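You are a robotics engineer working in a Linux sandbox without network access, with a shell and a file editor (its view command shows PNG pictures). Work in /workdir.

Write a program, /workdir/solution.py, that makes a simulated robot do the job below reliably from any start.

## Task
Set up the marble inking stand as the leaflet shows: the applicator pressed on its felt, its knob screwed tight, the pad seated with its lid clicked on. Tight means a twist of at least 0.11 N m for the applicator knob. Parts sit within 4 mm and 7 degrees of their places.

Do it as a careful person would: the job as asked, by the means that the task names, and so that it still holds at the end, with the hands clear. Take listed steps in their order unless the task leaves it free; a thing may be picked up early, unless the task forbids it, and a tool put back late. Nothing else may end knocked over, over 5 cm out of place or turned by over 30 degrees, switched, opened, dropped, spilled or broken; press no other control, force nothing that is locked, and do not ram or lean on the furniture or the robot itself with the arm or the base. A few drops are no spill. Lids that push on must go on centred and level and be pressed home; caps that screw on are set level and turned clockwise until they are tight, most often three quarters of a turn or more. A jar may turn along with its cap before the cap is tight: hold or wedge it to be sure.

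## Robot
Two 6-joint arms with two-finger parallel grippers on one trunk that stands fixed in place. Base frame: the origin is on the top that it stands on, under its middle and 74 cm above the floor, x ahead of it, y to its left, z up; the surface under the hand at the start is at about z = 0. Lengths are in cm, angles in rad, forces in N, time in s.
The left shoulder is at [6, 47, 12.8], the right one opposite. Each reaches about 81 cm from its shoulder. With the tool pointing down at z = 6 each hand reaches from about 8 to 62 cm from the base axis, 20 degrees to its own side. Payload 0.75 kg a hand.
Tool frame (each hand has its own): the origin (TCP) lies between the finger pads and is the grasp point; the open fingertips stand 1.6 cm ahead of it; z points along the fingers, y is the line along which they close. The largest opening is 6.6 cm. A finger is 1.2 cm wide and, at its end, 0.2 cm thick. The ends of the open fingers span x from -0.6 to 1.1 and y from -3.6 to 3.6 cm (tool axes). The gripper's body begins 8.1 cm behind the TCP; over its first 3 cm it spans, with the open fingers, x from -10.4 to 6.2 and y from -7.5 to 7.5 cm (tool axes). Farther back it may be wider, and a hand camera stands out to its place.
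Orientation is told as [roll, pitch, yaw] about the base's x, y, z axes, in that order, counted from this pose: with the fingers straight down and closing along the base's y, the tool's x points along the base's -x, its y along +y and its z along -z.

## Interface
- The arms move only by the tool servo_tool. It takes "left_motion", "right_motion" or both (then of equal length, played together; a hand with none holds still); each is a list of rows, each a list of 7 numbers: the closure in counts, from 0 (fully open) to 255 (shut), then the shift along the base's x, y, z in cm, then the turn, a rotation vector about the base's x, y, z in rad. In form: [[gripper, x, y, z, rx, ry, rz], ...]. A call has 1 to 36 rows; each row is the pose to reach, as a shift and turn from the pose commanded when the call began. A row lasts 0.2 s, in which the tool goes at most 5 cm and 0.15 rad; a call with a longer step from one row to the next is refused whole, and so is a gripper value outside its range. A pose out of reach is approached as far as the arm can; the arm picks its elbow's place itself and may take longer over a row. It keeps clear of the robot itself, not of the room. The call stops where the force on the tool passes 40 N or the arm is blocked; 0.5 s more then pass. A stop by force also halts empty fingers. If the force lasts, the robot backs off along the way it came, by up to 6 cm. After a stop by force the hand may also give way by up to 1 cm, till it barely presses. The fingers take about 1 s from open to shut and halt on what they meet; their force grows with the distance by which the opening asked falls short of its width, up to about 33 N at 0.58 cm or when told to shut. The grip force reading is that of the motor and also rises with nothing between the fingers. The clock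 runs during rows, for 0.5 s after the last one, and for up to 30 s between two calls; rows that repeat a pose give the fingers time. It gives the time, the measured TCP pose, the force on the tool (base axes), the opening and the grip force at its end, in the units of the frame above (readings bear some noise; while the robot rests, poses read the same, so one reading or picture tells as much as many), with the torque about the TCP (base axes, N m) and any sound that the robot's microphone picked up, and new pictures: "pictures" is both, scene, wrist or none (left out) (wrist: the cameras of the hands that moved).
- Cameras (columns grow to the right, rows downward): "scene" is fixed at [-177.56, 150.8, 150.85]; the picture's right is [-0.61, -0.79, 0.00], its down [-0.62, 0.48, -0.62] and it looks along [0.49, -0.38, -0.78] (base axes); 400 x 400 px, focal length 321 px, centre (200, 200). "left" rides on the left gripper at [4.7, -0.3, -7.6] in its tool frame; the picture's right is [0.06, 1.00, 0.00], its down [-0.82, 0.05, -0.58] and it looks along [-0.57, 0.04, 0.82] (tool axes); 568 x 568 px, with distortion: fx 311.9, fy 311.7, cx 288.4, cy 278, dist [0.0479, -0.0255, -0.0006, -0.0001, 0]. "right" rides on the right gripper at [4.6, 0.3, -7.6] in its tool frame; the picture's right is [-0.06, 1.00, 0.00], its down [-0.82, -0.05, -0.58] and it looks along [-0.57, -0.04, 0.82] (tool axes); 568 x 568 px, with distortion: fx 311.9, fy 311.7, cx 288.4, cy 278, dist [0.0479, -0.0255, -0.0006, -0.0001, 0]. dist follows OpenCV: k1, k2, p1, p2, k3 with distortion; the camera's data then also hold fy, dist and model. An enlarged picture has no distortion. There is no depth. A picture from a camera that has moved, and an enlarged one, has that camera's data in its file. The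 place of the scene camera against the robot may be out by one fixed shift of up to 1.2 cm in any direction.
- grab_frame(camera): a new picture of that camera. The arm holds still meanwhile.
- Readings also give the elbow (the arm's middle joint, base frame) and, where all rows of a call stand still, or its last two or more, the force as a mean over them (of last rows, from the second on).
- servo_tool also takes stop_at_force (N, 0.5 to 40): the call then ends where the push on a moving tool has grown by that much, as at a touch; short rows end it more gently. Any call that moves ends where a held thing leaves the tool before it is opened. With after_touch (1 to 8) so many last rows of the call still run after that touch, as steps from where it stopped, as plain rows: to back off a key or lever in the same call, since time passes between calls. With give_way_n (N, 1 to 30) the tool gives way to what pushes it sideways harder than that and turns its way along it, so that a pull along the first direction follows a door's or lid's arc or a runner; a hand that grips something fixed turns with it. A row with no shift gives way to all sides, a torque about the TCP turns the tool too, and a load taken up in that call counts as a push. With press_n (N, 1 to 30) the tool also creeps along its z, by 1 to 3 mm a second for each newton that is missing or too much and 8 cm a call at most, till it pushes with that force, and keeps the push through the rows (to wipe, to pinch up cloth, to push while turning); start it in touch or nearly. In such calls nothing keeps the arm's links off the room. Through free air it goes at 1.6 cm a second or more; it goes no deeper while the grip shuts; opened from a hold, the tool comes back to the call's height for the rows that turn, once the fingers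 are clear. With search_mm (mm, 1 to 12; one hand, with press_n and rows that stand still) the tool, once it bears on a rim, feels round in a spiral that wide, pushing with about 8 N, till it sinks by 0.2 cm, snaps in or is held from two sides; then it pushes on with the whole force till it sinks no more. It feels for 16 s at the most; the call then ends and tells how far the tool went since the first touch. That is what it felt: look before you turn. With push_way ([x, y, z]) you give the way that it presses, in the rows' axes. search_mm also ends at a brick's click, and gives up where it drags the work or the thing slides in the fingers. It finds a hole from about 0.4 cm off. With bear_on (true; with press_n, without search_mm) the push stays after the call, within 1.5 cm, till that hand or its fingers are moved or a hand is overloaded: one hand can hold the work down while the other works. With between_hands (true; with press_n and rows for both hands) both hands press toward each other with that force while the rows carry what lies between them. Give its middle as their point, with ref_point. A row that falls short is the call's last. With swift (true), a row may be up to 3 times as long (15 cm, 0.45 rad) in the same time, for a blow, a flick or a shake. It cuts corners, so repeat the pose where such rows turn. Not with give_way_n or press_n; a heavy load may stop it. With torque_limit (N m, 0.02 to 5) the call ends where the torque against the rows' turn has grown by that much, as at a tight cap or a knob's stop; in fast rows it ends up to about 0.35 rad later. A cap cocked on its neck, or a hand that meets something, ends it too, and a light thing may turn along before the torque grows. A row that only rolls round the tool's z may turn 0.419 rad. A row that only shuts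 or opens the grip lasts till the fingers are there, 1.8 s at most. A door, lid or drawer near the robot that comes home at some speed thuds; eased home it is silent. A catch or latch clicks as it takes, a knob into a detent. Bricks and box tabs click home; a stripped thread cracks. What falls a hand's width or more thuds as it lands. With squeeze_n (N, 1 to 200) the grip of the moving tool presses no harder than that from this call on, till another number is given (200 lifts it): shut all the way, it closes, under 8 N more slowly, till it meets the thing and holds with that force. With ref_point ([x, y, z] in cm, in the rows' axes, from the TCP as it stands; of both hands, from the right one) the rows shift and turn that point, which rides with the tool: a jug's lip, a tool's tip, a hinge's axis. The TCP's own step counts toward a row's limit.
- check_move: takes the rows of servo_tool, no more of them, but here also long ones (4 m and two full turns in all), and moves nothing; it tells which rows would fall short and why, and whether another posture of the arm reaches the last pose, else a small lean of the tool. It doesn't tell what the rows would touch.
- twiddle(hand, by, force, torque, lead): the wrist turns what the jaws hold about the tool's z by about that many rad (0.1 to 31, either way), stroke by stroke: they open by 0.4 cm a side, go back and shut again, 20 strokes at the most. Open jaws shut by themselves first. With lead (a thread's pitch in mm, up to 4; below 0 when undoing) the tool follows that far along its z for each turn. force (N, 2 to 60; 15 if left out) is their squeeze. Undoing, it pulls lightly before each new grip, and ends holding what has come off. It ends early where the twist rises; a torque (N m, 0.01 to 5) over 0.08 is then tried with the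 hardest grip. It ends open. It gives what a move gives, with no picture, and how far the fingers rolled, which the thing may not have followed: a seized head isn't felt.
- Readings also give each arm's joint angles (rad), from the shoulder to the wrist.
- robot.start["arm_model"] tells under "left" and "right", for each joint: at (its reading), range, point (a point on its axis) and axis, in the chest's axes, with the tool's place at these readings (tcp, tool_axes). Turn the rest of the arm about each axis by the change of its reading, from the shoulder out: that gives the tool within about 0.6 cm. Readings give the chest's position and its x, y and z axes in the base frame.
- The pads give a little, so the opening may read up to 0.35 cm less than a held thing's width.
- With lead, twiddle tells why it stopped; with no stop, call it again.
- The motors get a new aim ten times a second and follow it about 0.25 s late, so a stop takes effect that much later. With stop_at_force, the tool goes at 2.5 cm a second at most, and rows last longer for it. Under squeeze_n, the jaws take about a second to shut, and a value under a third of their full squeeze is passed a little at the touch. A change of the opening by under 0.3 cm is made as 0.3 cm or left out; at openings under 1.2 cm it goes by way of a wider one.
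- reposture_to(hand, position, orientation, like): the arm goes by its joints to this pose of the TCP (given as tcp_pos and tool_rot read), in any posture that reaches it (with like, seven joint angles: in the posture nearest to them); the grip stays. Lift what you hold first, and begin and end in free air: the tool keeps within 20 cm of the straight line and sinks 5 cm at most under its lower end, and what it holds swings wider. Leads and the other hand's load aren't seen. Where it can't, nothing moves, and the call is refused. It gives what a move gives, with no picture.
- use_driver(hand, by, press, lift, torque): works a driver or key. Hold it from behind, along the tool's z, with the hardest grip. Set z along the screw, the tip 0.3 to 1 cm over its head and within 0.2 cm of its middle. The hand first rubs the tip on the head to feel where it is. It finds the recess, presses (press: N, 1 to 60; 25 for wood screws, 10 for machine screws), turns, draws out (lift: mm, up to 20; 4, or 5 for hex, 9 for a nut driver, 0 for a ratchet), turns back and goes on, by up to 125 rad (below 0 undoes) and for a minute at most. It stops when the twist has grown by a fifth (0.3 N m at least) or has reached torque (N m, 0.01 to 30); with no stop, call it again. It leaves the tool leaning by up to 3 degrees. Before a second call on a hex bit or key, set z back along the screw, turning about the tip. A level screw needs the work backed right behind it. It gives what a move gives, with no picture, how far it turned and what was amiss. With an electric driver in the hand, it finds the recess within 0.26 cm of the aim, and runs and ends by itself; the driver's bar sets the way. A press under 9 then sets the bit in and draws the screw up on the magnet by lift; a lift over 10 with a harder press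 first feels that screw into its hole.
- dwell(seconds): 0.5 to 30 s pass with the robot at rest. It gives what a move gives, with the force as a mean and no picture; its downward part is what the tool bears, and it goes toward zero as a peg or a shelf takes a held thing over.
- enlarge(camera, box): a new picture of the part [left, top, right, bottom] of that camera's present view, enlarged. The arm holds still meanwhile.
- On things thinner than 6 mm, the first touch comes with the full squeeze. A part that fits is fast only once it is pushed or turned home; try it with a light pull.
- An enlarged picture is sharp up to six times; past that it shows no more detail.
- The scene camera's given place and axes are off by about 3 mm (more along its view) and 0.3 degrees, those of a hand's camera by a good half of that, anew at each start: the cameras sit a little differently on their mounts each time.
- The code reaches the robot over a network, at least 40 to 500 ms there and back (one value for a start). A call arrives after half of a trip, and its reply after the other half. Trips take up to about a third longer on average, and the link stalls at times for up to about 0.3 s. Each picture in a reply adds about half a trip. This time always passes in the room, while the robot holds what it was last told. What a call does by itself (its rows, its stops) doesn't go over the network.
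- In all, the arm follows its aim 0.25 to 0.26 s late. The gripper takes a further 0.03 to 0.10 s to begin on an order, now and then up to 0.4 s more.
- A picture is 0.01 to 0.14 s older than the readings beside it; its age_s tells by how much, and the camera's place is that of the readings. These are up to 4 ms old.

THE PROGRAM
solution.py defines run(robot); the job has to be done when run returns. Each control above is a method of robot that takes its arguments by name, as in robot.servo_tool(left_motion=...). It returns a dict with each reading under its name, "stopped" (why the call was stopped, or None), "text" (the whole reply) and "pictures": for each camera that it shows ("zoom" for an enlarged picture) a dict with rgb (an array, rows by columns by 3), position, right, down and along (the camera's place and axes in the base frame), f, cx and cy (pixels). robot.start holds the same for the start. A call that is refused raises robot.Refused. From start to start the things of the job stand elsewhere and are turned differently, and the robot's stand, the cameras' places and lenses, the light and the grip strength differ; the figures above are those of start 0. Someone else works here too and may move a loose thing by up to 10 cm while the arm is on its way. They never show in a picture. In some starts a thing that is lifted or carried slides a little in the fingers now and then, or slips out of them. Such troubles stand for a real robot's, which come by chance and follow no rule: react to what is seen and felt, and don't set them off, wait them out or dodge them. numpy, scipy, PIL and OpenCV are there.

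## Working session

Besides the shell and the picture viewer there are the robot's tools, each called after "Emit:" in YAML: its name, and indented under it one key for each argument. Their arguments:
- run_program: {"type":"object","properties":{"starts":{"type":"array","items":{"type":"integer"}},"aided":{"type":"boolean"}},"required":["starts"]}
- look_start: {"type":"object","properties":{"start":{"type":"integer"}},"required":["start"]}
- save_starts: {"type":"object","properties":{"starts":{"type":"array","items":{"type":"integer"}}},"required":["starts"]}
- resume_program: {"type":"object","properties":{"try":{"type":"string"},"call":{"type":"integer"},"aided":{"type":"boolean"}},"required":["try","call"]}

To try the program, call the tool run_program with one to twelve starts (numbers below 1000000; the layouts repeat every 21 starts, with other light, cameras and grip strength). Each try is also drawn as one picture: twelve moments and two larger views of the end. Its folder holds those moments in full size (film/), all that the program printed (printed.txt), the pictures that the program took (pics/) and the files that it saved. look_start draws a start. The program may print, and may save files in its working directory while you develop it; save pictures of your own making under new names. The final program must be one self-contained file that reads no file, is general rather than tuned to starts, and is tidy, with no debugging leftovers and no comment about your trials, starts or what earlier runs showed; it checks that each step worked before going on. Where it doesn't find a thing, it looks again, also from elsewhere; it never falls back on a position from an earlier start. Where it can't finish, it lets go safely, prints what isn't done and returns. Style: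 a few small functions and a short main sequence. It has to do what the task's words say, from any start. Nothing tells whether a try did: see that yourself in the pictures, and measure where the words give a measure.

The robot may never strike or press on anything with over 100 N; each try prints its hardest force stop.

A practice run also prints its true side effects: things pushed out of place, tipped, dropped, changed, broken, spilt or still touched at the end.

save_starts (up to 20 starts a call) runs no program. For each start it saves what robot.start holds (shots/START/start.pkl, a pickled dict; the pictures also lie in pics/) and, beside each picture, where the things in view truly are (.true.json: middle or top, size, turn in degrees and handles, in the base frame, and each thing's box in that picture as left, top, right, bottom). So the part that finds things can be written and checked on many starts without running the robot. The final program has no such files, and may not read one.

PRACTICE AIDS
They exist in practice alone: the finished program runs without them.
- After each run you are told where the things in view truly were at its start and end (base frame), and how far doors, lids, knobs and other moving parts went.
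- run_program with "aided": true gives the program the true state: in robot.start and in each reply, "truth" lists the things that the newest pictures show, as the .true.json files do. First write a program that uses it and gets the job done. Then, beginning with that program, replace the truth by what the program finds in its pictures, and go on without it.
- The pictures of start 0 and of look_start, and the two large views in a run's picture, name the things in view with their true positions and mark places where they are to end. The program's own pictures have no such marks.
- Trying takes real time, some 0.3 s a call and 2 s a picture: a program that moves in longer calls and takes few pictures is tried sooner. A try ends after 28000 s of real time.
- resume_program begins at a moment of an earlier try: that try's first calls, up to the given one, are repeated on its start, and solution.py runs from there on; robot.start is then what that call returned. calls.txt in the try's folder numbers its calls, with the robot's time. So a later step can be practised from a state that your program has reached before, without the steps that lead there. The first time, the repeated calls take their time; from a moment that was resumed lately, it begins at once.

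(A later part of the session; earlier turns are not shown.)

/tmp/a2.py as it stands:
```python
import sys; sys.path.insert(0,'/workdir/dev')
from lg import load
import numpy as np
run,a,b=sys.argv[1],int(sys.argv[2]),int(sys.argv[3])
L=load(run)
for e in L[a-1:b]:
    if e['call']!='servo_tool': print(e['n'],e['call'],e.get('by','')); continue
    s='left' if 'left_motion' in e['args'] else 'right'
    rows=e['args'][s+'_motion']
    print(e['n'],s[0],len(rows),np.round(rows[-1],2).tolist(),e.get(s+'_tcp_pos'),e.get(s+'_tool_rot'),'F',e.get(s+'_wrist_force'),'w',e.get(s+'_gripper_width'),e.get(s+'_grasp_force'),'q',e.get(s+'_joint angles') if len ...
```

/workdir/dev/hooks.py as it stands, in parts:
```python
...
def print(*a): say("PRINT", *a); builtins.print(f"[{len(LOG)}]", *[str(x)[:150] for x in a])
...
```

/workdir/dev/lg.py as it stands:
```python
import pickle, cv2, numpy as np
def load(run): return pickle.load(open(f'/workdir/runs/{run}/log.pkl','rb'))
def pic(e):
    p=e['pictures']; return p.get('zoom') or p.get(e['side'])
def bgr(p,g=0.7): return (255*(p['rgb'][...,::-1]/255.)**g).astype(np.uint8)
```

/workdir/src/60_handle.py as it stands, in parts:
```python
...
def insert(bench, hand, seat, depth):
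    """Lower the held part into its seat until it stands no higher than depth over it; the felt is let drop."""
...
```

```bash
cd /workdir && python3 /tmp/a2.py 022_start5 45 58 q | cut -c1-260; grep "take" runs/022_start5/out.txt | sed -n 5,12p | cut -c1-150; python3 dev/show.py 022_start5 48 52 54 size=430; python3 - <<'E'
import sys; sys.path.insert(0,'/workdir/dev')
from lg import load
L=load('022_start5')
for i in (50,52,54): print(L[i]['text'][:600],'\n')
E
```

```text
45 grab_frame look_over
46 l 26 [0.0, 2.72, 7.21, -0.07, 0.19, 0.23, 2.04] [17.65, 35.9, 13.25] [0.239, 0.449, 1.354] F [1.5, -1.5, 1.4] w 6.59 0.0 q [0.211, -0.506, 0.0, 2.459, 0.438, 1.466, 1.401]
47 l 11 [0.0, -1.37, -1.63, -3.96, 0.0, 0.0, 0.0] [16.34, 34.34, 9.36] [0.23, 0.45, 1.349] F [0.4, 0.9, 3.0] w 6.59 0.1 q [0.312, -0.469, 0.0, 2.578, 0.482, 1.279, 1.41]
48 grab_frame seize
49 l 3 [70.0, 0.0, 0.0, 0.0, 0.0, -0.0, 0.0] [16.27, 34.28, 9.29] [0.234, 0.45, 1.348] F [1.1, -0.5, 2.3] w 4.8 0.0 q [0.318, -0.466, 0.0, 2.58, 0.482, 1.278, 1.41]
50 l 11 [70.0, -0.69, -1.69, -3.63, -0.07, 0.02, -0.03] [15.73, 32.68, 5.7] [0.239, 0.522, 1.332] F [0.2, 0.9, 3.2] w 4.8 0.0 q [0.349, -0.332, 0.0, 2.658, 0.602, 1.11, 1.26]
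51 grab_frame seize
52 l 12 [70.0, -0.87, -0.92, -1.96, -0.03, 0.01, 0.03] [15.36, 32.48, 5.14] [0.243, 0.553, 1.359] F [1.3, 0.8, 2.7] w 4.8 0.1 q [0.33, -0.319, 0.0, 2.691, 0.653, 1.084, 1.213]
53 grab_frame seize
54 l 12 [70.0, -0.5, -0.64, -1.48, -0.03, 0.01, 0.01] [15.74, 33.09, 5.76] [0.243, 0.586, 1.367] F [0.5, 1.0, 3.0] w 4.8 0.0 q [0.257, -0.328, 0.0, 2.684, 0.653, 1.134, 1.161]
55 grab_frame seize
56 l 13 [70.0, -1.14, -1.58, -2.68, -0.0, 0.0, 0.0] [15.72, 33.09, 5.74] [0.245, 0.587, 1.368] F [0.5, 0.8, 3.1] w 4.8 0.1 q [0.257, -0.328, 0.0, 2.686, 0.653, 1.134, 1.161]
57 l 3 [255.0, 0.0, 0.0, 0.0, -0.0, 0.0, -0.0] [15.68, 33.07, 5.61] [0.243, 0.588, 1.363] F [-0.8, -0.9, 1.2] w 0.0 20.4 q [0.258, -0.325, 0.0, 2.688, 0.656, 1.129, 1.152]
58 l 3 [197.0, 0.0, 0.0, 0.0, -0.0, 0.0, 0.0] [15.61, 33.01, 5.62] [0.244, 0.588, 1.363] F [-1.1, 0.5, 1.6] w 1.5 0.0 q [0.262, -0.323, 0.0, 2.688, 0.656, 1.129, 1.155]
[51]    take knob moved [-6.2 -1.6  2.8 -1.5  2.2 -0. ] su 0.71/1.00 at [26.6 -0.  54.9]
[53]    take knob moved [-0.8 -0.3  0.6 -0.5  1.8  0. ] su 0.71/1.00 at [25.6 -0.9 48.1]
[55]    take knob moved [-0.3 -0.5 -0.4 -0.3  1.  -0. ] su 0.74/1.00 at [26.4 -0.8 58.2]
[68]    take knob moved [-2.7 -5.3 -6.3  0.2 -1.3 -0. ] su 0.80/1.00 at [33.4 -4.8 95.5]
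[71]    take knob moved [-4.  -0.3  2.7 -0.3  4.5  0. ] su 0.73/1.00 at [25.8  0.7 55.4]
[73]    take knob moved [-1.2 -0.6  0.3 -0.5  1.9  0. ] su 0.72/1.00 at [27.  -0.3 49.8]
[87]    take knob moved [-2.6 -5.9 -0.2  1.8 -8.6 -0. ] su 0.88/1.00 at [28.3 -5.9 92.8]
[90]    take knob moved [-1.7  0.7  1.  -0.9  4.4 -0. ] su 0.73/1.00 at [25.9  1.2 59.2]
taken 

taken 

taken 
```

```bash
cd /workdir && python3 dev/show.py 022_start5 48 51 53 size=430; python3 - <<'E'
import sys; sys.path.insert(0,'/workdir/dev')
from lg import load
L=load('022_start5')
for i in (51,53,55): print(L[i]['text'][:420],'\n')
E
grep -h "REACH" runs/02[12]*/out.txt | sed 's/.*: //' | sed 's/;.*//' | sort | uniq -c; grep -c REACH runs/022*/out.txt
```

```text
t: 120.1
left_tcp_pos: [15.36, 32.48, 5.14]
left_tool_rot: [0.243, 0.553, 1.359]
left_wrist_force: [1.3, 0.8, 2.7]
left_moment: [-0.03, 0.13, -0.14]
left_gripper_width: 4.8
left_grasp_force: 0.1
left_joint angles: [0.33, -0.319, 0.0, 2.691, 0.653, 1.084, 1.213]
left_elbow: [2.41, 48.22, 43.2]
left hand out of reach, approached as far as the arm can: row 9 (row 9: the arm would meet the robot's body; short by 0.6 cm a 

t: 122.6
left_tcp_pos: [15.74, 33.09, 5.76]
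left_tool_rot: [0.243, 0.586, 1.367]
left_wrist_force: [0.5, 1.0, 3.0]
left_moment: [0.02, 0.13, -0.08]
left_gripper_width: 4.8
left_grasp_force: 0.0
left_joint angles: [0.257, -0.328, 0.0, 2.684, 0.653, 1.134, 1.161]
left_elbow: [2.1, 48.0, 43.1]
left hand out of reach, approached as far as the arm can: row 7 (row 7: the arm would meet the robot's body; short by 0.3 cm and 

t: 124.0
left_tcp_pos: [15.72, 33.09, 5.74]
left_tool_rot: [0.245, 0.587, 1.368]
left_wrist_force: [0.5, 0.8, 3.1]
left_moment: [0.02, 0.14, -0.12]
left_gripper_width: 4.8
left_grasp_force: 0.1
left_joint angles: [0.257, -0.328, 0.0, 2.686, 0.653, 1.134, 1.161]
left_elbow: [2.1, 48.0, 43.1]
left hand out of reach, approached as far as the arm can: row 2 (row 2: the arm would meet the robot's body; short by 0.5 cm and 

     24 the arm would meet the robot's body
runs/022_start1/out.txt:0
runs/022_start4/out.txt:0
runs/022_start5/out.txt:24
runs/022_start6/out.txt:0
runs/022_start7/out.txt:0
runs/022_start9/out.txt:0
```

View /tmp/m.png

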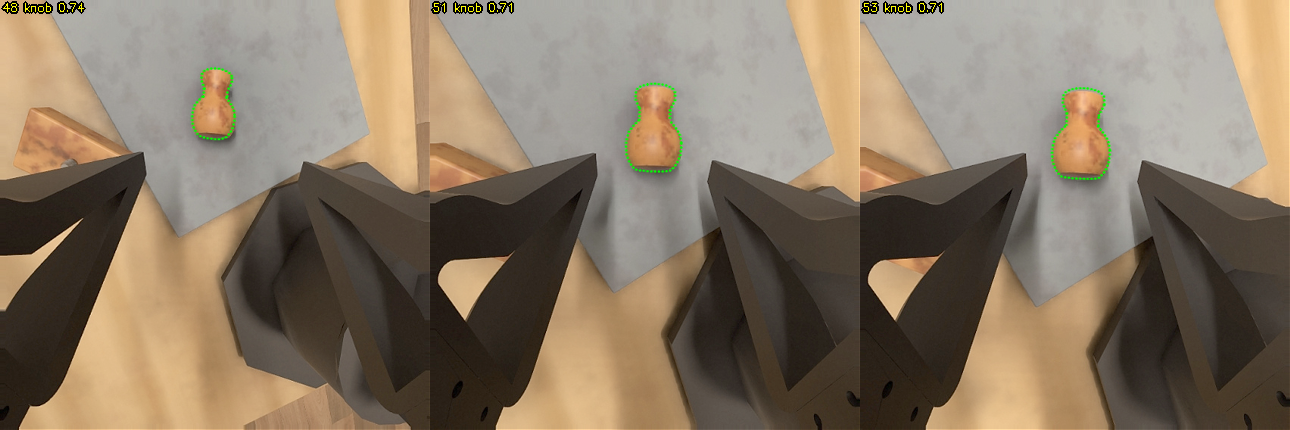

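```bash
cd /workdir && grep -v "  take\|line_up\|  locate" runs/022_start1/out.txt | cut -c1-170 | head -90
```

```text
[12] survey {'stand': [21.4, -0.5], 'lid': [22.1, -22.6], 'pad': [6.0, -19.1], 'block': [2.2, 22.2], 'felt': [13.4, 14.9], 'knob': [11.3, 28.9]}
[14] stand left [20.9 -0.9 -0.3  0.  -0.  -1.6] 1.00/0.93
[16]   LOCATED felt (array([13. , 15.4,  1.3]), 2) ([13.3, 16.4, 1.8], 0)
[28]   seize felt left lean 1 w 3.34 Fz 2.8 [ 5.2 -0.2 -2.1]
[30]    hold felt [ 0.5 -0.3  0.4 -1.4  0.6  0. ] su 0.77/0.75 w 3.34 tips [ 4.7  0.1 -2.4]
[39] INSPECT felt True [ 0.3  0.1 -1.3] tilt 1.3 su 1.00/1.00 true [0. 0. 0. 1. 0.]
[41]   LOCATED knob (array([11.1, 29.5,  1.8]), 85) ([11.4, 30.3, 2.2], 90)
[45]    ROOM -1.7 wrapped seize
[53]   seize knob left lean 3 w 2.65 Fz 3.1 [ 7.6 -0.5 27.1]
[55]    hold knob [ 2.3 -0.7 -1.6 -0.2  2.2  0. ] su 0.80/0.70 w 2.65 tips [ 4.3  0.1 28.9]
[60]    set_down [-61.8   0.1  -0.7   0.   -2.1   1.9] st 1.00/0.49 est [107.5 -14.3  50.1] true [89.  -4.  37.5 31.  84. ] Fz 1.5
[62]    set_down [-37.6   1.5  -1.9   0.6  -0.2   0.5] st 1.00/0.44 est [105.5 -14.8  25.9] true [87.  -4.  12.5 36.  86. ] Fz -0.5
[63]    hold knob [-0.1 -0.3 -0.1 -1.   1.3  0. ] su 0.70/0.70 w 2.65 tips [ 2.6 -0.1 29.8]
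[65]    set_down [-21.9  -1.    0.2  -0.3   1.   -0.3] st 1.00/0.43 est [103.6 -10.7  10.4] true [85.  -0.  -2.5 33.  86. ] Fz 1.3
[71]   LOCATED knob (array([20.8, -4.2,  2.7]), 90) ([21.3, -3.5, 2.8], 90)
[84]   seize knob left lean 37 w 2.65 Fz 2.0 [ 1.2 -2.8 21.7]
[86]    hold knob [ 2.3 -2.6 -1.4  0.8 -0.8  0. ] su 0.77/0.73 w 2.65 tips [-0.8  0.1 23.1]
[91]    set_down [-45.3  -0.8  57.2  -0.1  -1.   -2.7] st 1.00/0.39 est [39.  10.9 34.2] true [35.  13.  36.5 -8.   4. ] Fz 2.1
[93]    set_down [-23.    3.6  30.5  -0.3   0.1  -0.2] st 1.00/0.37 est [61.7  9.4  7.5] true [58.  11.   9.5 -6.   3. ] Fz 2.7
[96]    set_down [ 1.1  2.1 12.4  0.  -0.  -0.1] st 0.92/0.42 est [ 84.6   1.7 -10.6] true [81.   3.  -9.5 -6.   3. ] Fz 2.8
[103]   LOCATED knob (array([21. , -4.6,  2.4]), 1) ([21.5, -3.4, 3.3], 0)
[106]   LOCATED block (array([ 1.5, 22.5, -0.3]), 9) ([2.0, 23.7, 1.5], 0)
[112]   seize block left lean 6 w 5.61 Fz 3.5 None
[112] PRINT block: the block has moved
[118] stand left [20.9 -0.8 -0.2  0.  -0.  -1.6] 1.00/0.92
[118] INSPECT block False [ -0.7   2.4 -16.6] tilt 5.1 su 0.85/1.00 true [ -92.  -176.   -17.5  -23.     0. ]
[123]   LOCATED block (array([ 2.9, 12.7,  0.1]), 14) ([3.6, 14.1, 1.5], 0)
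[127]    ROOM -0.4 wrapped seize
[135]   seize block left lean 6 w 3.49 Fz 7.5 [3.7 0.1 7.5]
[137]    hold block [-0.3  0.1 -0.4  0.1  1.  -0.2] su 0.80/0.82 w 3.49 tips [3.9 0.1 8. ]
[141]    hold block [ 0.   0.  -0.   0.2  0.   0. ] su 0.70/0.82 w 3.49 tips [3.8 0.  8. ]
[149]    insert [-0.7 -0.4 -0.7 -0.  -0.   0.3] st 0.94/0.38 est [ 0.7  0.4 -0.7] true [ 0.   0.  -0.5  0.   0. ] Fz 7.6
[150]   press [-2.9, 10.0, 21.9] 
[158] INSPECT block True [ 1.   0.7 -0.4] tilt 2.2 su 0.86/1.00 true [ 1.   0.  -0.5  0.   0. ]
[161] stand right [21.6  0.6 -0.1  0.  -0.  -1.5] 0.90/0.93
[163]   LOCATED knob (array([21.7, -3. ,  3. ]), 3) ([21.5, -3.4, 3.3], 0)
[173]   seize knob right lean 3 w 2.65 Fz 6.2 [ 0.2  3.8 15.2]
[175]    hold knob [ 0.1 -0.2 -0.1 -1.6  0.1 -0. ] su 0.96/0.64 w 2.65 tips [ 0.1  3.5 15.5]
[178]    hold knob [ 0.1  1.1  1.4  0.1 -0.1 -0. ] su 0.96/0.62 w 2.65 tips [ 0.   2.5 14.1]
[184]    insert [ 0.1  0.3  0.1 -0.4  0.4 -0. ] st 0.96/0.24 est [-0.2  0.3  6.6] true [ 0.   0.   6.5 49.   0. ] Fz 7.3
[185]    stroke 36 Mz 0.06 Fz 8.3 w 2.65 at [ 1.   0.6 34.4]
[191]    stroke 36 Mz 0.07 Fz 6.2 w 2.42 at [ 0.6  1.4 33.1]
[197]    stroke 36 Mz 0.02 Fz 6.3 w 2.37 at [-1.1 -1.1 30.4]
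[203]    stroke 36 Mz 0.04 Fz 4.3 w 2.33 at [-0.3 -0.2 30.2]
[209]    stroke 36 Mz 0.05 Fz 4.1 w 2.42 at [-1.4 -2.5 31.9]
[215]    stroke 36 Mz -0.0 Fz 3.7 w 2.42 at [-0.7 -1.3 33. ]
[221]    stroke 36 Mz 0.06 Fz 5.5 w 2.46 at [-1.5 -0.5 32.5]
[227]    stroke 36 Mz 0.03 Fz 3.5 w 2.42 at [-1.2 -1.6 32.1]
[233]    stroke 36 Mz 0.04 Fz 2.9 w 2.39 at [-1.2 -0.5 31.5]
[239]    stroke 36 Mz 0.01 Fz 1.3 w 2.35 at [-0.8 -1.7 30.3]
[245]    stroke 36 Mz 0.03 Fz 4.5 w 2.46 at [-1.1 -0.9 31.9]
[251]    stroke 36 Mz 0.04 Fz 6.7 w 2.42 at [-0.5 -1.8 30.5]
[252] PRINT knob: the knob does not get tight
[259] stand left [20.9 -0.8 -0.2  0.  -0.  -1.6] 0.79/0.92
[259] INSPECT block False [-20.4  -8.1  -4.5] tilt 0.9 su 0.29/1.00 true [ 0.  -2.   3.5 19.   0. ]
[259] INSPECT block False [-20.4  -8.1  -4.5] tilt 0.9 su 0.29/1.00 true [ 0.  -2.   3.5 19.   0. ]
[261]   LOCATED block (array([20.6,  4.1,  1.9]), 1) ([21.0, 4.9, 3.6], 0)
[269]   seize block left lean 0 w 5.59 Fz 2.4 None
[269] PRINT knob: the block has moved
[274] stand left [20.8 -0.8 -0.3  0.  -0.  -1.6] 0.79/0.91
[274] INSPECT block False [ 0.3  0.1 -2.4] tilt 0.8 su 0.36/0.94 true [ 0.  -2.   3.5 19.   0. ]
[274] INSPECT block False [ 0.3  0.1 -2.4] tilt 0.8 su 0.36/0.94 true [ 0.  -2.   3.5 19.   0. ]
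[276]   LOCATED block (array([20.7,  4. ,  1.9]), 1) ([21.0, 4.9, 3.6], 0)
[284]   seize block left lean 2 w 5.59 Fz 1.7 None
[284] PRINT knob: the block has moved
[289] stand left [20.9 -0.8 -0.3  0.  -0.  -1.6] 0.79/0.92
[289] INSPECT block False [ 0.4  0.1 -2.1] tilt 0.8 su 0.38/0.94 true [ 0.  -2.   3.5 19.   0. ]
[289] INSPECT block False [ 0.4  0.1 -2.1] tilt 0.8 su 0.38/0.94 true [ 0.  -2.   3.5 19.   0. ]
[291]   LOCATED block (array([20.7,  4. ,  1.9]), 2) ([21.0, 4.9, 3.6], 0)
[299]   seize block left lean 8 w 5.59 Fz 2.4 None
[299] PRINT knob: the block has moved
[304] stand left [21.  -0.8 -0.3  0.  -0.  -1.6] 0.81/0.93
[304] INSPECT block False [-20.4  -0.8  -4.6] tilt 1.3 su 0.33/0.93 true [ 0.  -2.   3.5 19.   0. ]
[304] INSPECT block False [-20.4  -0.8  -4.6] tilt 1.3 su 0.33/0.93 true [ 0.  -2.   3.5 19.   0. ]
[306]   LOCATED block (array([20.7,  4.1,  1.9]), 1) ([21.0, 4.9, 3.6], 0)
[318]   seize block left lean 10 w 3.49 Fz 5.3 [-5.  -0.2  7.2]
[320]    hold block [-0.9 -0.2 -0.1 -0.1 -0.3 -0.1] su 0.42/0.81 w 3.49 tips [-5.  -0.2  7.2]
[320] PRINT knob: the block has slipped in the fingers
[327] stand left [20.9 -0.8 -0.3  0.  -0.  -1.6] 0.81/0.93
[327] INSPECT block False [ 0.5 -0.3  0.1] tilt 0.5 su 0.36/0.96 true [-1.  -2.   3.5 19.   0. ]
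[327] INSPECT block False [ 0.5 -0.3  0.1] tilt 0.5 su 0.36/0.96 true [-1.  -2.   3.5 19.   0. ]
[329]   LOCATED block (array([20.7,  4.1,  1.9]), 2) ([21.0, 5.0, 3.6], 0)
[339]   seize block left lean 10 w 3.49 Fz 5.5 [3.4 0.5 7. ]
[341]    hold block [ 0.5  0.5 -0.   0.   0.2  0. ] su 0.43/0.81 w 3.49 tips [3.4 0.5 7. ]
[341] PRINT knob: the block has slipped in the fingers
[348] stand left [20.8 -0.9 -0.3  0.  -0.  -1.6] 0.81/0.91
[348] INSPECT block False [ 0.6 -0.3  0.6] tilt 1.0 su 0.38/0.95 true [-2.  -2.   3.5 19.   0. ]
[348] INSPECT block False [ 0.6 -0.3  0.6] tilt 1.0 su 0.38/0.95 true [-2.  -2.   3.5 19.   0. ]
[350]   LOCATED block (array([20.7,  4.2,  1.9]), 3) ([21.0, 5.1, 3.6], 0)
[358]   seize block left lean 3 w 5.59 Fz 1.6 None
```

```bash
cd /workdir && grep -v "  take\|  locate\|stroke" runs/022_start9/out.txt | cut -c1-170 | awk -F'[][]' '$2>=215' | head -70
```

```text
[218]    twist 0.202 q7 -1.26
[223]    twist 0.188 q7 -1.22
[228]    twist 0.192 q7 -1.18
[233]    twist 0.409 q7 -1.16
[237] INSPECT block True [-0.6 -0.7  1.7] tilt 1.8 su 0.93/0.64 true [-0.5  0.2 -0.5 -3.   0. ]
[239]   LOCATED pad (array([27.4, 28.2,  0.5]), 3) ([26.8, 27.1, 2.0], 0)
[251]   seize pad left lean 11 w 5.08 Fz 6.2 [-2.9 -0.9  7. ]
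[253]    hold pad [ 0.  -0.6 -3.1  0.2  0.3  0.3] su 0.83/0.81 w 5.08 tips [-2.9 -0.2 10.1]
[254]   HEARD thud, thud, thud STOP stopped in row 9 (left hand): the held thing left the tool; the commanded pose is now the measured one
[254] PRINT pad: the left arm was stopped: stopped in row 9 (left hand): the held thing left the tool; the commanded pose is now the measured one
[259] stand left [18.1  2.8 -0.3  0.1 -0.  -0.9] 0.87/0.92
[259] INSPECT pad False [  2.7  -3.  -11.2] tilt 1.9 su 0.83/0.94 true [   1.4  256.4 -740.    58.    90. ]
[263]   LOCATED pad False ([38.6, 15.9, -71.4], 90)
[263] PRINT pad: the pad is not to be found
[273] survey {'stand': [17.9, 4.4], 'lid': [28.1, 17.7], 'pad': [-5.5, 43.9], 'block': [14.7, 5.8], 'felt': [13.3, 6.1], 'knob': [14.6, 5.8]}
[275] stand left [18.1  2.6 -0.3  0.1 -0.  -0.9] 0.86/0.98
[275] INSPECT pad True [-0.9 -0.5 -1.8] tilt 2.6 su 0.99/1.00 true [   1.4  256.4 -740.    58.    90. ]
[276] INSPECT pad True [-1.  -0.6 -1.5] tilt 2.1 su 0.99/1.00 true [   1.4  256.4 -740.    58.    90. ]
[278]   LOCATED lid (array([27.7, 16.9,  0.5]), 4) ([26.9, 16.0, 1.5], 0)
[286]   seize lid left lean 10 w 6.57 Fz 2.6 None
[286] PRINT lid: the lid has moved
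[289] stand left [18.2  2.6 -0.2  0.1 -0.  -0.9] 0.85/0.93
[289] INSPECT lid False [ -0.3  -0.1 -16.4] tilt 1.4 su 0.56/0.97 true [-76.2 168.7 -19.5  48.    0. ]
[291]   LOCATED lid (array([27.8, 16.9,  0.6]), 4) ([26.9, 16.0, 1.5], 0)
[303]   seize lid left lean 10 w 5.12 Fz 5.1 [ 4.  -0.2  3.9]
[305]    hold lid [-0.1 -0.3 -0.2  0.2 -0.   0.1] su 1.00/0.87 w 5.12 tips [4.  0.  4.1]
[310]    line_up [ 0.1  4.1 -2.  -0.5  0.2  0.5] st 0.95/0.25 est [ 0.1  4.1 22. ] true [-0.1  3.2 22.5  0.   0. ] Fz 2.5
[312]    line_up [-0.4  1.1 -1.5  0.1  0.1  0.1] st 0.95/0.24 est [-0.4  1.1  7.5] true [-0.6  1.1  8.5  0.   0. ] Fz 1.9
[314]    line_up [-0.6  0.9 -0.7 -0.1  0.1 -0.3] st 0.95/0.24 est [-0.6  0.9  8.3] true [-1.3  0.3  8.5 -1.   0. ] Fz 2.2
[316]    line_up [ 0.2  0.1  0.3 -0.1 -0.1 -0.1] st 0.95/0.24 est [0.2 0.1 9.3] true [ 0.2 -1.   3.5 -1.   2. ] Fz 1.6
[318]    insert [ 0.3  0.4 -1.5  0.  -0.1 -0. ] st 0.95/0.23 est [ 0.3  0.4 -1.5] true [ 0.1  0.4 -7.5  0.   2. ] Fz 2.0
[320]   press [-5.3, 14.2, 26.5] thud, thud, thud
[320] PRINT lid: the lid did not go home
[335] stand left [18.1  2.5 -0.2 -0.  -0.1  2.2] 0.87/0.86
[335] INSPECT lid False [ 13.7  26.8 -10.1] tilt 0.2 su 0.28/1.00 true [-73.3 168.9 -22.5  49.    7. ]
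[337]   LOCATED lid (array([27.9, 16.6,  0.4]), 9) ([27.1, 15.8, 1.2], 7)
[347]   seize lid left lean 14 w 5.12 Fz 6.1 [-2.3  0.2  3.6]
[349]    hold lid [-0.4  0.3 -0.3  0.1  0.1 -0.1] su 0.99/0.86 w 5.12 tips [-1.9 -0.1  3.8]
[354]    line_up [-4.5  3.8 11.1 -0.7 -1.1  0.6] st 0.67/0.11 est [ 4.5 -3.8 35.1] true [-68.2   4.1  35.5   0.    2. ] Fz 20.8
[356]    line_up [ 7.5 -1.4 10.3 -0.9 -1.9  0.1] st 0.87/0.12 est [-7.5  1.4 19.3] true [-59.3  -0.9  22.5  -1.   42. ] Fz 18.4
[358]    line_up [15.7  1.6  6.5 -0.4 -1.2  0.6] st 0.88/0.10 est [-15.7  -1.6  15.5] true [-59.5   1.9  19.5   0.   47. ] Fz 12.4
[360]    line_up [10.5  2.4 10.2 -0.9 -2.2  0.8] st 0.96/0.08 est [-10.5  -2.4  19.2] true [-65.3   2.9  22.5   0.   49. ] Fz 12.8
[362]    line_up [ 9.7  3.6  8.8 -0.8 -1.8  0.9] st 0.92/0.07 est [-9.7 -3.6 17.8] true [-66.    3.6  21.5   0.   52. ] Fz 10.0
[364]    line_up [10.4  3.3  8.  -0.7 -1.6  0.9] st 0.93/0.09 est [-10.4  -3.3  17. ] true [-66.    3.6  20.5   0.   52. ] Fz 10.0
[366]    hold lid [ 1.4 -3.8  3.3  0.7 11.5  1.3] su 0.39/0.85 w 5.12 tips [-2.1 -0.1  3.9]
[366] PRINT lid: the lid has slipped in the fingers
[378] stand left [18.2  2.5 -0.2  0.1 -0.  -0.9] 0.88/0.90
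[378] INSPECT lid False [ -0.1   0.3 -17.1] tilt 2.7 su 0.53/0.92 true [-85.6 151.8 -21.5  47.    9. ]
[381]   LOCATED lid (array([25.8, 16.8,  0.4]), 12) ([25.0, 15.6, 1.3], 9)
[393]   seize lid left lean 11 w 5.12 Fz 5.9 [-3.3 -0.1  3.4]
[395]    hold lid [-0.3 -0.1 -0.1 -0.1  0.  -0.1] su 1.00/0.85 w 5.12 tips [-3.  -0.   3.5]
[401]    line_up [ 0.1 -3.6 -5.4 -0.6 -1.1  0.5] st 0.95/0.23 est [-0.1  3.6 18.6] true [-0.1  3.2 19.5  0.   2. ] Fz 1.0
[403]    line_up [-0.2 -2.   1.1  0.2  0.3  0.3] st 0.90/0.25 est [ 0.2  2.  10.1] true [ 1.4  1.9 10.5  0.   0. ] Fz 2.4
[405]    line_up [ 0.3 -0.1  0.3  0.2  0.1  0.2] st 0.93/0.23 est [-0.3  0.1  9.3] true [ 0.9 -0.3  9.5  0.   0. ] Fz 2.1
[407]    insert [ 0.6 -0.3 -2.4  0.2 -0.   0.3] st 0.88/0.23 est [-0.6  0.3 -2.4] true [ 0.9 -0.3 -1.5  0.   0. ] Fz 2.1
[409]   press [-1.8, 5.5, 28.8] thud, thud, thud
[409] PRINT lid: the lid did not go home
[412]   HEARD None STOP stopped in row 10 (left hand): the force on the tool passed its limit at 42 N (the readings are from after the stop); the commanded pose is now th
[412] PRINT lid: the left arm was stopped: stopped in row 10 (left hand): the force on the tool passed its limit at 42 N (the readings are from after the stop); the comma
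[419] stand left [18.1  2.8 -0.2  0.1 -0.  -0.9] 0.89/0.91
[419] INSPECT lid False [ -0.2   0.4 -16.9] tilt 2.4 su 0.51/0.93 true [-78.2 148.  -21.5  47.    9. ]
[422]   LOCATED lid (array([26. , 16.2,  0.4]), 12) ([25.1, 15.1, 1.3], 9)
[434]   seize lid left lean 12 w 5.12 Fz 2.7 [3.9 0.7 3.9]
[436]    hold lid [-0.2  0.7 -0.4  0.3 -0.3  1. ] su 1.00/0.88 w 5.12 tips [ 4.1 -0.   4.2]
[441]    line_up [ 0.6  3.8 -2.  -0.   0.2  0.8] st 0.95/0.25 est [ 0.6  3.8 22. ] true [ 0.6  4.  22.5  1.   0. ] Fz 1.8
[443]    line_up [-0.5  1.4 -0.9 -0.1  0.1  0.3] st 0.95/0.24 est [-0.5  1.4  8.1] true [-0.6  1.1  8.5  0.   0. ] Fz 2.5
[445]    line_up [-0.2  0.1 -0.3 -0.1  0.1 -0.2] st 0.95/0.24 est [-0.2  0.1  8.7] true [0.1 0.4 9.5 0.  0. ] Fz 2.8
[447]    insert [-0.1  1.5 -3.1 -0.   0.1 -0.1] st 0.93/0.23 est [-0.1  1.5 -3.1] true [ 0.   1.8 -2.5  0.   0. ] Fz 2.8
[449]   press [-5.8, 15.2, 28.3] thud, thud, thud
[449] PRINT lid: the lid did not go home
```

```bash
cd /workdir && python3 /tmp/a2.py 022_start1 180 210 q | cut -c1-230; python3 dev/show.py 022_start1 184 259 261 size=430
```

```text
180 grab_frame miss_of
181 r 13 [255.0, 0.09, 0.03, -1.43, 0.01, -0.0, 0.01] [21.06, 5.1, 7.78] [0.024, 0.042, -2.155] F [0.6, 1.0, 2.3] w 2.65 32.8 q [1.302, 0.702, 0.0, 1.009, -0.037, 1.4, -2.819]
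182 grab_frame miss_of
183 r 3 [255.0, 0.03, -0.0, -0.75, -0.0, 0.0, -0.0] [21.08, 5.15, 7.16] [0.024, 0.042, -2.155] F [0.1, 2.0, 7.3] w 2.65 33.0 q [1.302, 0.705, 0.0, 1.023, -0.038, 1.381, -2.819]
184 grab_frame miss_of
185 r 36 [255.0, 0.0, -0.0, -0.2, -0.06, -0.03, 1.26] [21.21, 5.18, 6.99] [0.042, -0.002, -0.883] F [-0.2, -2.1, 8.3] w 2.65 33.5 q [1.297, 0.71, 0.0, 1.019, -0.024, 1.381, 2.183]
186 r 3 [85.0, -0.0, 0.0, -0.0, 0.0, 0.0, 0.0] [21.2, 5.11, 6.55] [0.033, -0.007, -0.887] F [-3.0, -3.9, 0.3] w 4.45 0.1 q [1.297, 0.719, 0.0, 1.019, -0.024, 1.382, 2.187]
187 r 36 [85.0, 0.05, 0.21, 4.2, 0.08, 0.03, -2.12] [21.29, 5.09, 9.5] [0.033, 0.042, -3.016] F [-1.7, -4.3, -2.9] w 4.45 0.0 q [1.304, 0.74, 0.0, 0.881, -0.051, 1.534, -1.96]
188 r 9 [85.0, -0.01, -0.04, 0.85, -0.04, 0.0, 0.83] [21.1, 5.18, 10.49] [0.043, -0.002, -2.178] F [0.1, 0.5, -1.0] w 4.45 0.0 q [1.304, 0.74, 0.0, 0.848, -0.042, 1.569, -2.801]
189 r 11 [85.0, -0.0, -0.0, -4.5, 0.0, 0.0, 0.0] [21.16, 5.3, 7.06] [0.037, 0.019, -2.173] F [0.7, 3.3, 1.2] w 4.45 0.1 q [1.304, 0.738, 0.0, 0.967, -0.042, 1.431, -2.801]
190 r 3 [255.0, -0.0, -0.0, 0.0, -0.0, 0.0, -0.0] [21.3, 5.14, 6.68] [0.037, 0.016, -2.175] F [1.1, 4.6, 1.8] w 2.42 32.6 q [1.3, 0.738, 0.0, 0.979, -0.04, 1.422, -2.805]
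191 r 36 [255.0, -0.0, -0.0, -0.2, -0.05, 0.01, 1.28] [21.29, 5.22, 6.86] [0.007, -0.026, -0.883] F [1.4, 2.8, 6.2] w 2.42 32.9 q [1.295, 0.752, 0.0, 0.948, -0.024, 1.452, 2.18]
192 r 3 [85.0, -0.0, -0.0, -0.0, -0.0, 0.0, -0.0] [21.29, 5.24, 6.76] [0.007, -0.025, -0.889] F [1.9, 2.9, 1.7] w 4.41 0.0 q [1.295, 0.752, 0.0, 0.951, -0.023, 1.447, 2.185]
193 r 36 [85.0, -0.0, 0.02, 4.11, 0.08, -0.0, -2.01] [21.12, 5.22, 9.3] [0.042, 0.029, -2.911] F [1.7, 8.7, -1.1] w 4.41 0.1 q [1.306, 0.75, 0.0, 0.867, -0.045, 1.545, -2.065]
194 r 8 [85.0, -0.01, -0.04, 0.71, -0.03, 0.0, 0.73] [21.06, 5.13, 10.06] [0.042, -0.009, -2.18] F [2.4, 7.0, -0.6] w 4.41 0.1 q [1.304, 0.745, 0.0, 0.853, -0.037, 1.566, -2.801]
195 r 11 [85.0, 0.0, 0.0, -4.5, -0.0, 0.0, 0.0] [21.11, 5.21, 6.62] [0.035, 0.01, -2.175] F [1.5, 6.6, 0.9] w 4.41 0.1 q [1.302, 0.742, 0.0, 0.972, -0.037, 1.426, -2.801]
196 r 3 [255.0, -0.0, -0.0, 0.0, -0.0, 0.0, -0.0] [21.09, 5.13, 6.59] [0.035, 0.009, -2.175] F [-0.2, -1.2, 0.0] w 2.37 33.5 q [1.302, 0.742, 0.0, 0.972, -0.037, 1.429, -2.803]
197 r 36 [255.0, -0.0, 0.0, -0.2, -0.05, 0.01, 1.28] [21.04, 5.38, 6.58] [0.0, -0.017, -0.879] F [2.3, 11.4, 6.3] w 2.37 33.1 q [1.297, 0.759, 0.0, 0.942, -0.014, 1.45, 2.176]
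198 r 3 [85.0, -0.0, 0.0, -0.0, 0.0, 0.0, -0.0] [21.04, 5.24, 6.56] [-0.006, -0.021, -0.892] F [0.4, 1.1, 0.9] w 4.37 0.0 q [1.295, 0.759, 0.0, 0.944, -0.014, 1.456, 2.189]
199 r 36 [85.0, 0.03, 0.08, 4.33, 0.08, -0.01, -2.01] [21.17, 5.19, 9.62] [0.042, 0.035, -2.915] F [1.3, 6.1, -1.9] w 4.37 0.0 q [1.306, 0.749, 0.0, 0.86, -0.051, 1.553, -2.061]
200 r 8 [85.0, -0.01, -0.04, 0.74, -0.03, 0.0, 0.73] [21.08, 5.18, 10.26] [0.042, -0.005, -2.182] F [1.7, 5.4, -1.8] w 4.37 0.1 q [1.304, 0.742, 0.0, 0.85, -0.038, 1.566, -2.798]
201 r 11 [85.0, 0.0, 0.0, -4.5, 0.0, -0.0, -0.0] [21.16, 5.24, 6.84] [0.035, 0.016, -2.178] F [2.2, 8.1, 0.5] w 4.37 0.1 q [1.302, 0.74, 0.0, 0.97, -0.038, 1.428, -2.8]
202 r 3 [255.0, 0.0, 0.0, -0.0, -0.0, 0.0, -0.0] [21.13, 5.16, 6.57] [0.035, 0.014, -2.176] F [0.9, 5.1, -0.3] w 2.33 33.5 q [1.302, 0.74, 0.0, 0.981, -0.038, 1.421, -2.8]
203 r 36 [255.0, 0.0, 0.0, -0.2, -0.05, 0.01, 1.28] [21.14, 5.3, 6.56] [-0.007, -0.023, -0.885] F [3.1, 10.9, 4.3] w 2.33 33.0 q [1.293, 0.764, 0.0, 0.935, -0.014, 1.461, 2.18]
204 r 3 [85.0, 0.0, 0.0, 0.0, -0.0, -0.0, 0.0] [21.11, 5.19, 6.31] [-0.009, -0.023, -0.89] F [3.0, 9.9, 1.6] w 4.41 0.1 q [1.293, 0.763, 0.0, 0.944, -0.014, 1.454, 2.185]
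205 r 36 [85.0, -0.0, 0.06, 4.15, 0.08, -0.01, -2.01] [21.19, 5.3, 9.93] [0.038, 0.044, -2.913] F [2.7, 12.8, 1.6] w 4.41 0.0 q [1.309, 0.745, 0.0, 0.857, -0.058, 1.552, -2.061]
206 r 8 [85.0, -0.01, -0.04, 0.71, -0.03, 0.0, 0.73] [21.06, 5.2, 10.36] [0.038, -0.002, -2.176] F [-0.6, 0.0, -3.6] w 4.41 0.1 q [1.304, 0.74, 0.0, 0.852, -0.037, 1.564, -2.803]
207 r 11 [85.0, -0.0, 0.0, -4.5, 0.0, -0.0, -0.0] [21.1, 5.28, 7.02] [0.032, 0.018, -2.173] F [1.8, 8.0, 1.0] w 4.41 0.0 q [1.304, 0.737, 0.0, 0.97, -0.037, 1.428, -2.803]
208 r 3 [255.0, 0.0, 0.0, 0.0, 0.0, -0.0, -0.0] [21.11, 5.21, 6.75] [0.032, 0.018, -2.173] F [3.1, 9.7, 1.5] w 2.42 33.1 q [1.302, 0.737, 0.0, 0.981, -0.037, 1.419, -2.803]
209 r 36 [255.0, -0.0, 0.0, -0.2, -0.05, 0.0, 1.28] [20.9, 5.4, 6.72] [-0.006, -0.014, -0.881] F [2.4, 12.6, 4.1] w 2.42 33.0 q [1.297, 0.759, 0.0, 0.939, -0.009, 1.456, 2.178]
210 r 3 [85.0, -0.0, -0.0, -0.0, -0.0, 0.0, -0.0] [21.11, 5.3, 6.7] [-0.005, -0.017, -0.894] F [1.6, 6.5, 0.0] w 4.41 0.0 q [1.293, 0.757, 0.0, 0.941, -0.01, 1.456, 2.187]
```

View /tmp/m.png

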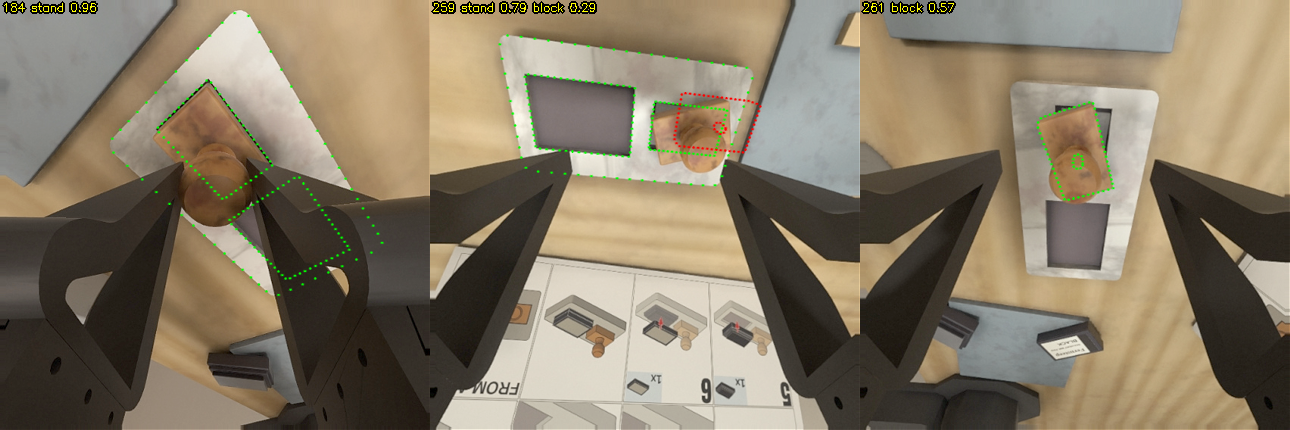

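```bash
cd /workdir && cat > /tmp/a3.py <<'E'
import sys; sys.path.insert(0,'/workdir/dev')
from lg import load
import numpy as np
for run in sys.argv[1:]:
    L=load(run); print(run)
    for i,e in enumerate(L):
        if e['call']=='servo_tool' and 'torque_limit' in e['args']:
            s='left' if 'left_motion' in e['args'] else 'right'
            seq=[x for x in L[i-3:i+2] if x['call']=='servo_tool'][-4:]
            if len(seq)<4: continue
            p=[np.array(x[s+'_tcp_pos']) for x in seq]
            print('  ',e['n'],s[0],p[0],'pinch',np.round((p[1]-p[0])*10,1),'stroke',np.round((p[2]-p[1])*10,1),'open',np.round((p[3]-p[2])*10,1),'w',e[s+'_gripper_width'],'Fz',e[s+'_wrist_force'][2])
E
python3 /tmp/a3.py 022_start4 022_start6 022_start7 022_start9 | cut -c1-150; grep -h stroke runs/022_start[4679]/out.txt | sed 's/.*at//' | tr '\n' ' '
```

```text
022_start4
   142 l [14.98 -1.14  7.22] pinch [ 0.3  0.2 -1.1] stroke [ 0.2  0.7 -0.7] open [-0.1 -0.1  0.1] w 2.65 Fz 3.5
   147 l [14.98 -1.11  7.3 ] pinch [ 0.   0.1 -1.4] stroke [ 0.2 -0.4 -0.7] open [-0.1  0.1  0.3] w 2.65 Fz 6.3
   152 l [14.99 -1.12  7.17] pinch [-0.2  0.2 -1. ] stroke [ 0.3 -0.1 -1.1] open [-0.1 -0.1  0.3] w 2.65 Fz 5.2
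   157 l [14.97 -1.13  7.08] pinch [-0.2  0.3 -1.1] stroke [ 0.5  0.2 -0.5] open [-0.1  0.   0.3] w 2.65 Fz 4.0
   162 l [14.99 -1.05  7.05] pinch [ 0.   0.  -0.9] stroke [-0.4 -0.3 -0.7] open [-0.1 -0.1  0.3] w 2.62 Fz 6.5
   167 l [15.01 -1.17  7.02] pinch [ 0.1 -0.1 -0.6] stroke [ 0.5  0.8 -0.8] open [-0.1  0.1  0.3] w 2.65 Fz 5.0
   172 l [14.98 -1.1   6.88] pinch [ 0.  -0.2 -0.2] stroke [ 0.   0.3 -0.8] open [-0.1  0.   0.3] w 2.65 Fz 5.7
   177 l [15.01 -1.09  6.89] pinch [-0.1 -0.5 -0.5] stroke [ 0.2  0.5 -0.7] open [-0.1  0.1  0.2] w 2.65 Fz 5.4
   182 l [14.94 -1.09  6.8 ] pinch [ 0.5  0.  -1.3] stroke [-0.4  0.3 -0.5] open [ 0.1 -0.1  0. ] w 2.63 Fz 0.2
022_start6
   180 l [16.96  2.66  8.11] pinch [-0.4 -0.1 -0.9] stroke [-0.1 -0.7 -0.9] open [-0.1  0.3 -1.3] w 2.63 Fz 8.0
   186 l [16.93  2.5   8.02] pinch [-0.7  0.1 -0.6] stroke [ 0.9 -0.2 -0.8] open [-0.4  0.6 -1.8] w 2.62 Fz 7.3
   192 l [16.84  2.54  7.93] pinch [-0.2  0.1 -0.4] stroke [ 0.2 -0.5 -0.5] open [-0.5  1.2 -2.4] w 2.66 Fz 8.4
   198 l [16.91  2.51  7.96] pinch [ 0.   0.1 -0.7] stroke [ 0.5  0.1 -0.9] open [-0.8  1.1 -2.3] w 2.65 Fz 9.6
   204 l [16.87  2.62  7.77] pinch [-0.2  0.7 -2.3] stroke [-0.4 -0.9 -0.8] open [-0.1  0.1 -0.2] w 2.65 Fz 6.9
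   210 l [16.85  2.55  7.69] pinch [-0.2 -0.1 -0.3] stroke [ 1.2 -1.3 -0.8] open [-0.6  1.5 -2.3] w 2.64 Fz 10.3
   216 l [16.93  2.48  7.66] pinch [-0.3 -0.1 -0.4] stroke [-1.2  2.4 -0.3] open [-0.1  0.   0. ] w 2.63 Fz 3.6
022_start7
   210 r [12.45 -1.19  7.77] pinch [ 0.2  0.9 -0.8] stroke [ 1.1 -0.4 -0.5] open [ 0.1 -0.5 -2.6] w 2.65 Fz 4.5
   215 r [12.59 -1.12  7.76] pinch [-0.1 -0.6 -2. ] stroke [-0.7  0.5 -0.5] open [ 0.  -1.5 -3.2] w 2.65 Fz 2.9
   220 r [12.5  -1.26  7.58] pinch [ 0.   0.4 -0.8] stroke [ 1.3  0.4 -1. ] open [-0.4 -1.9 -3. ] w 2.65 Fz 3.2
   225 r [12.52 -1.11  7.59] pinch [ 0.1  0.1 -0.5] stroke [ 1.1 -0.6 -0.7] open [-0.1 -0.8 -2.4] w 2.62 Fz 3.4
   230 r [12.65 -1.21  7.54] pinch [ 0.1 -0.1 -0.8] stroke [-1.4  1.  -0.4] open [ 0.  -0.7 -1.8] w 2.65 Fz 3.6
   235 r [12.56 -1.19  7.49] pinch [-0.2  0.  -1.2] stroke [1.5 0.4 0. ] open [-0.4 -0.2 -1.9] w 2.65 Fz 5.3
   240 r [12.61 -1.21  7.52] pinch [ 0.   0.2 -1.3] stroke [ 0.4  0.6 -0.3] open [-0.2 -0.5 -3.9] w 2.65 Fz 4.3
   245 r [12.56 -1.14  7.29] pinch [ 0.  -0.2 -0.3] stroke [ 1.6  0.5 -0.6] open [-0.8 -0.1 -1.6] w 2.65 Fz 5.3
   250 r [12.62 -1.15  7.29] pinch [ 0.   0.2 -0.6] stroke [ 0.4  0.5 -0.4] open [-0.7 -0.3 -1.6] w 2.65 Fz 5.7
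   255 r [12.48 -1.01  7.26] pinch [ 0.1  0.2 -0.7] stroke [ 1.4 -1.8 -0.2] open [-0.1 -0.4 -2.2] w 2.62 Fz 3.1
   260 r [12.61 -1.19  7.31] pinch [ 0.  0. -1.] stroke [-0.7  1.3 -0.2] open [ 0.  -0.1  0. ] w 2.65 Fz 3.5
022_start9
   144 l [14.41  5.8   7.35] pinch [ 0.4  0.  -0.6] stroke [-0.7 -2.  -0.7] open [ 1.   0.8 -1.8] w 2.61 Fz 4.8
   149 l [14.47  5.62  7.32] pinch [-0.1  0.  -0.4] stroke [ 0.3  1.2 -0.6] open [ 0.  -0.1 -2.1] w 2.61 Fz 6.7
   154 l [14.31  5.56  7.2 ] pinch [ 0.4  0.8 -0.6] stroke [ 1.   0.6 -0.5] open [-0.2  0.9 -2.8] w 2.67 Fz 6.3
   159 l [14.38  5.66  7.22] pinch [ 0.1  0.4 -0.5] stroke [ 0.8 -0.1 -0.5] open [ 0.2 -0.3 -1.7] w 2.64 Fz 6.4
   164 l [14.36  5.7   7.15] pinch [ 0.3  0.1 -0.5] stroke [ 0.1 -0.3 -0.5] open [ 0.3  0.6 -2.2] w 2.64 Fz 5.0
   169 l [14.42  5.69  7.04] pinch [ 0.3  0.1 -0.7] stroke [ 0.3  0.1 -0.5] open [ 0.   1.4 -2. ] w 2.61 Fz 3.7
   174 l [14.42  5.72  7.  ] pinch [-0.1  0.3 -1.3] stroke [ 0.  -0.7 -0.3] open [ 0.5  0.2 -0.6] w 2.64 Fz 4.4
   179 l [14.41  5.67  7.04] pinch [ 0.3  0.1 -1.3] stroke [ 0.3 -0.1 -0.5] open [ 0.1  0.4 -1. ] w 2.64 Fz 3.7
   184 l [14.37  5.63  6.9 ] pinch [ 0.4  0.3 -0.8] stroke [0.5 0.3 0. ] open [-0.1  0.9 -2.1] w 2.64 Fz 3.5
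   189 l [14.4   5.73  6.91] pinch [ 0.5  0.3 -1.1] stroke [-0.2 -0.9 -0.6] open [-0.1  1.2 -1.8] w 2.64 Fz 3.4
   194 l [14.38  5.62  6.78] pinch [ 0.1  0.1 -0.5] stroke [-0.8  0.1 -0.2] open [0.2 0.  0. ] w 2.64 Fz 2.0
 [-0.1  2.6 29.8]  [ 0.5  0.5 35.7]  [-0.  -0.3 36.2]  [ 0.1  0.  34.9]  [ 0.2  0.3 34.5]  [-0.3  0.5 34.2]  [ 0.8 -0.1 34.1]  [-0.1  0.3 33.1]  [ 0.3  0.2 33. ]  [-0.2  0.7 31.5]  [-1.   1.7 36.4]  [ 0.2  0.2 36.2]  [ 0.2 -0.8 35.6]  [-0.7 -0.2 35.2]  [ 0.5 -0.4 34.9]  [-0.3  1.  31.5]  [ 0.1 -1.3 32.6]  [-0.2  2.1 32.9]  [-0.6  0.9 34. ]  [-0.1  0.3 37.3]  [-0.8  0.1 36. ]  [ 0.5 -0.  34.9]  [ 0.6  0.2 35.6]  [-0.7  0.2 35.1]  [ 1.   0.4 34.6]  [ 0.6  0.5 34.5]  [ 1.2  0.9 32.9]  [ 0.6  1.  32.8]  [ 0.6  0.  32.6]  [-0.6  0.8 32.7]  [-0.1  0.3 35.3]  [ 0.5 -0.4 37. ]  [ 0.   1.3 36.9]  [ 0.1  0.7 35.6]  [ 0.3  0.8 35.9]  [-0.1  0.2 35.2]  [ 0.2  0.9 33.9]  [-0.   0.1 33.1]  [ 0.4  0.5 33.3]  [ 0.2  0.6 32.9]  [ 0.2  0.2 32.1]  [-0.3 -1.  31.9] 
```

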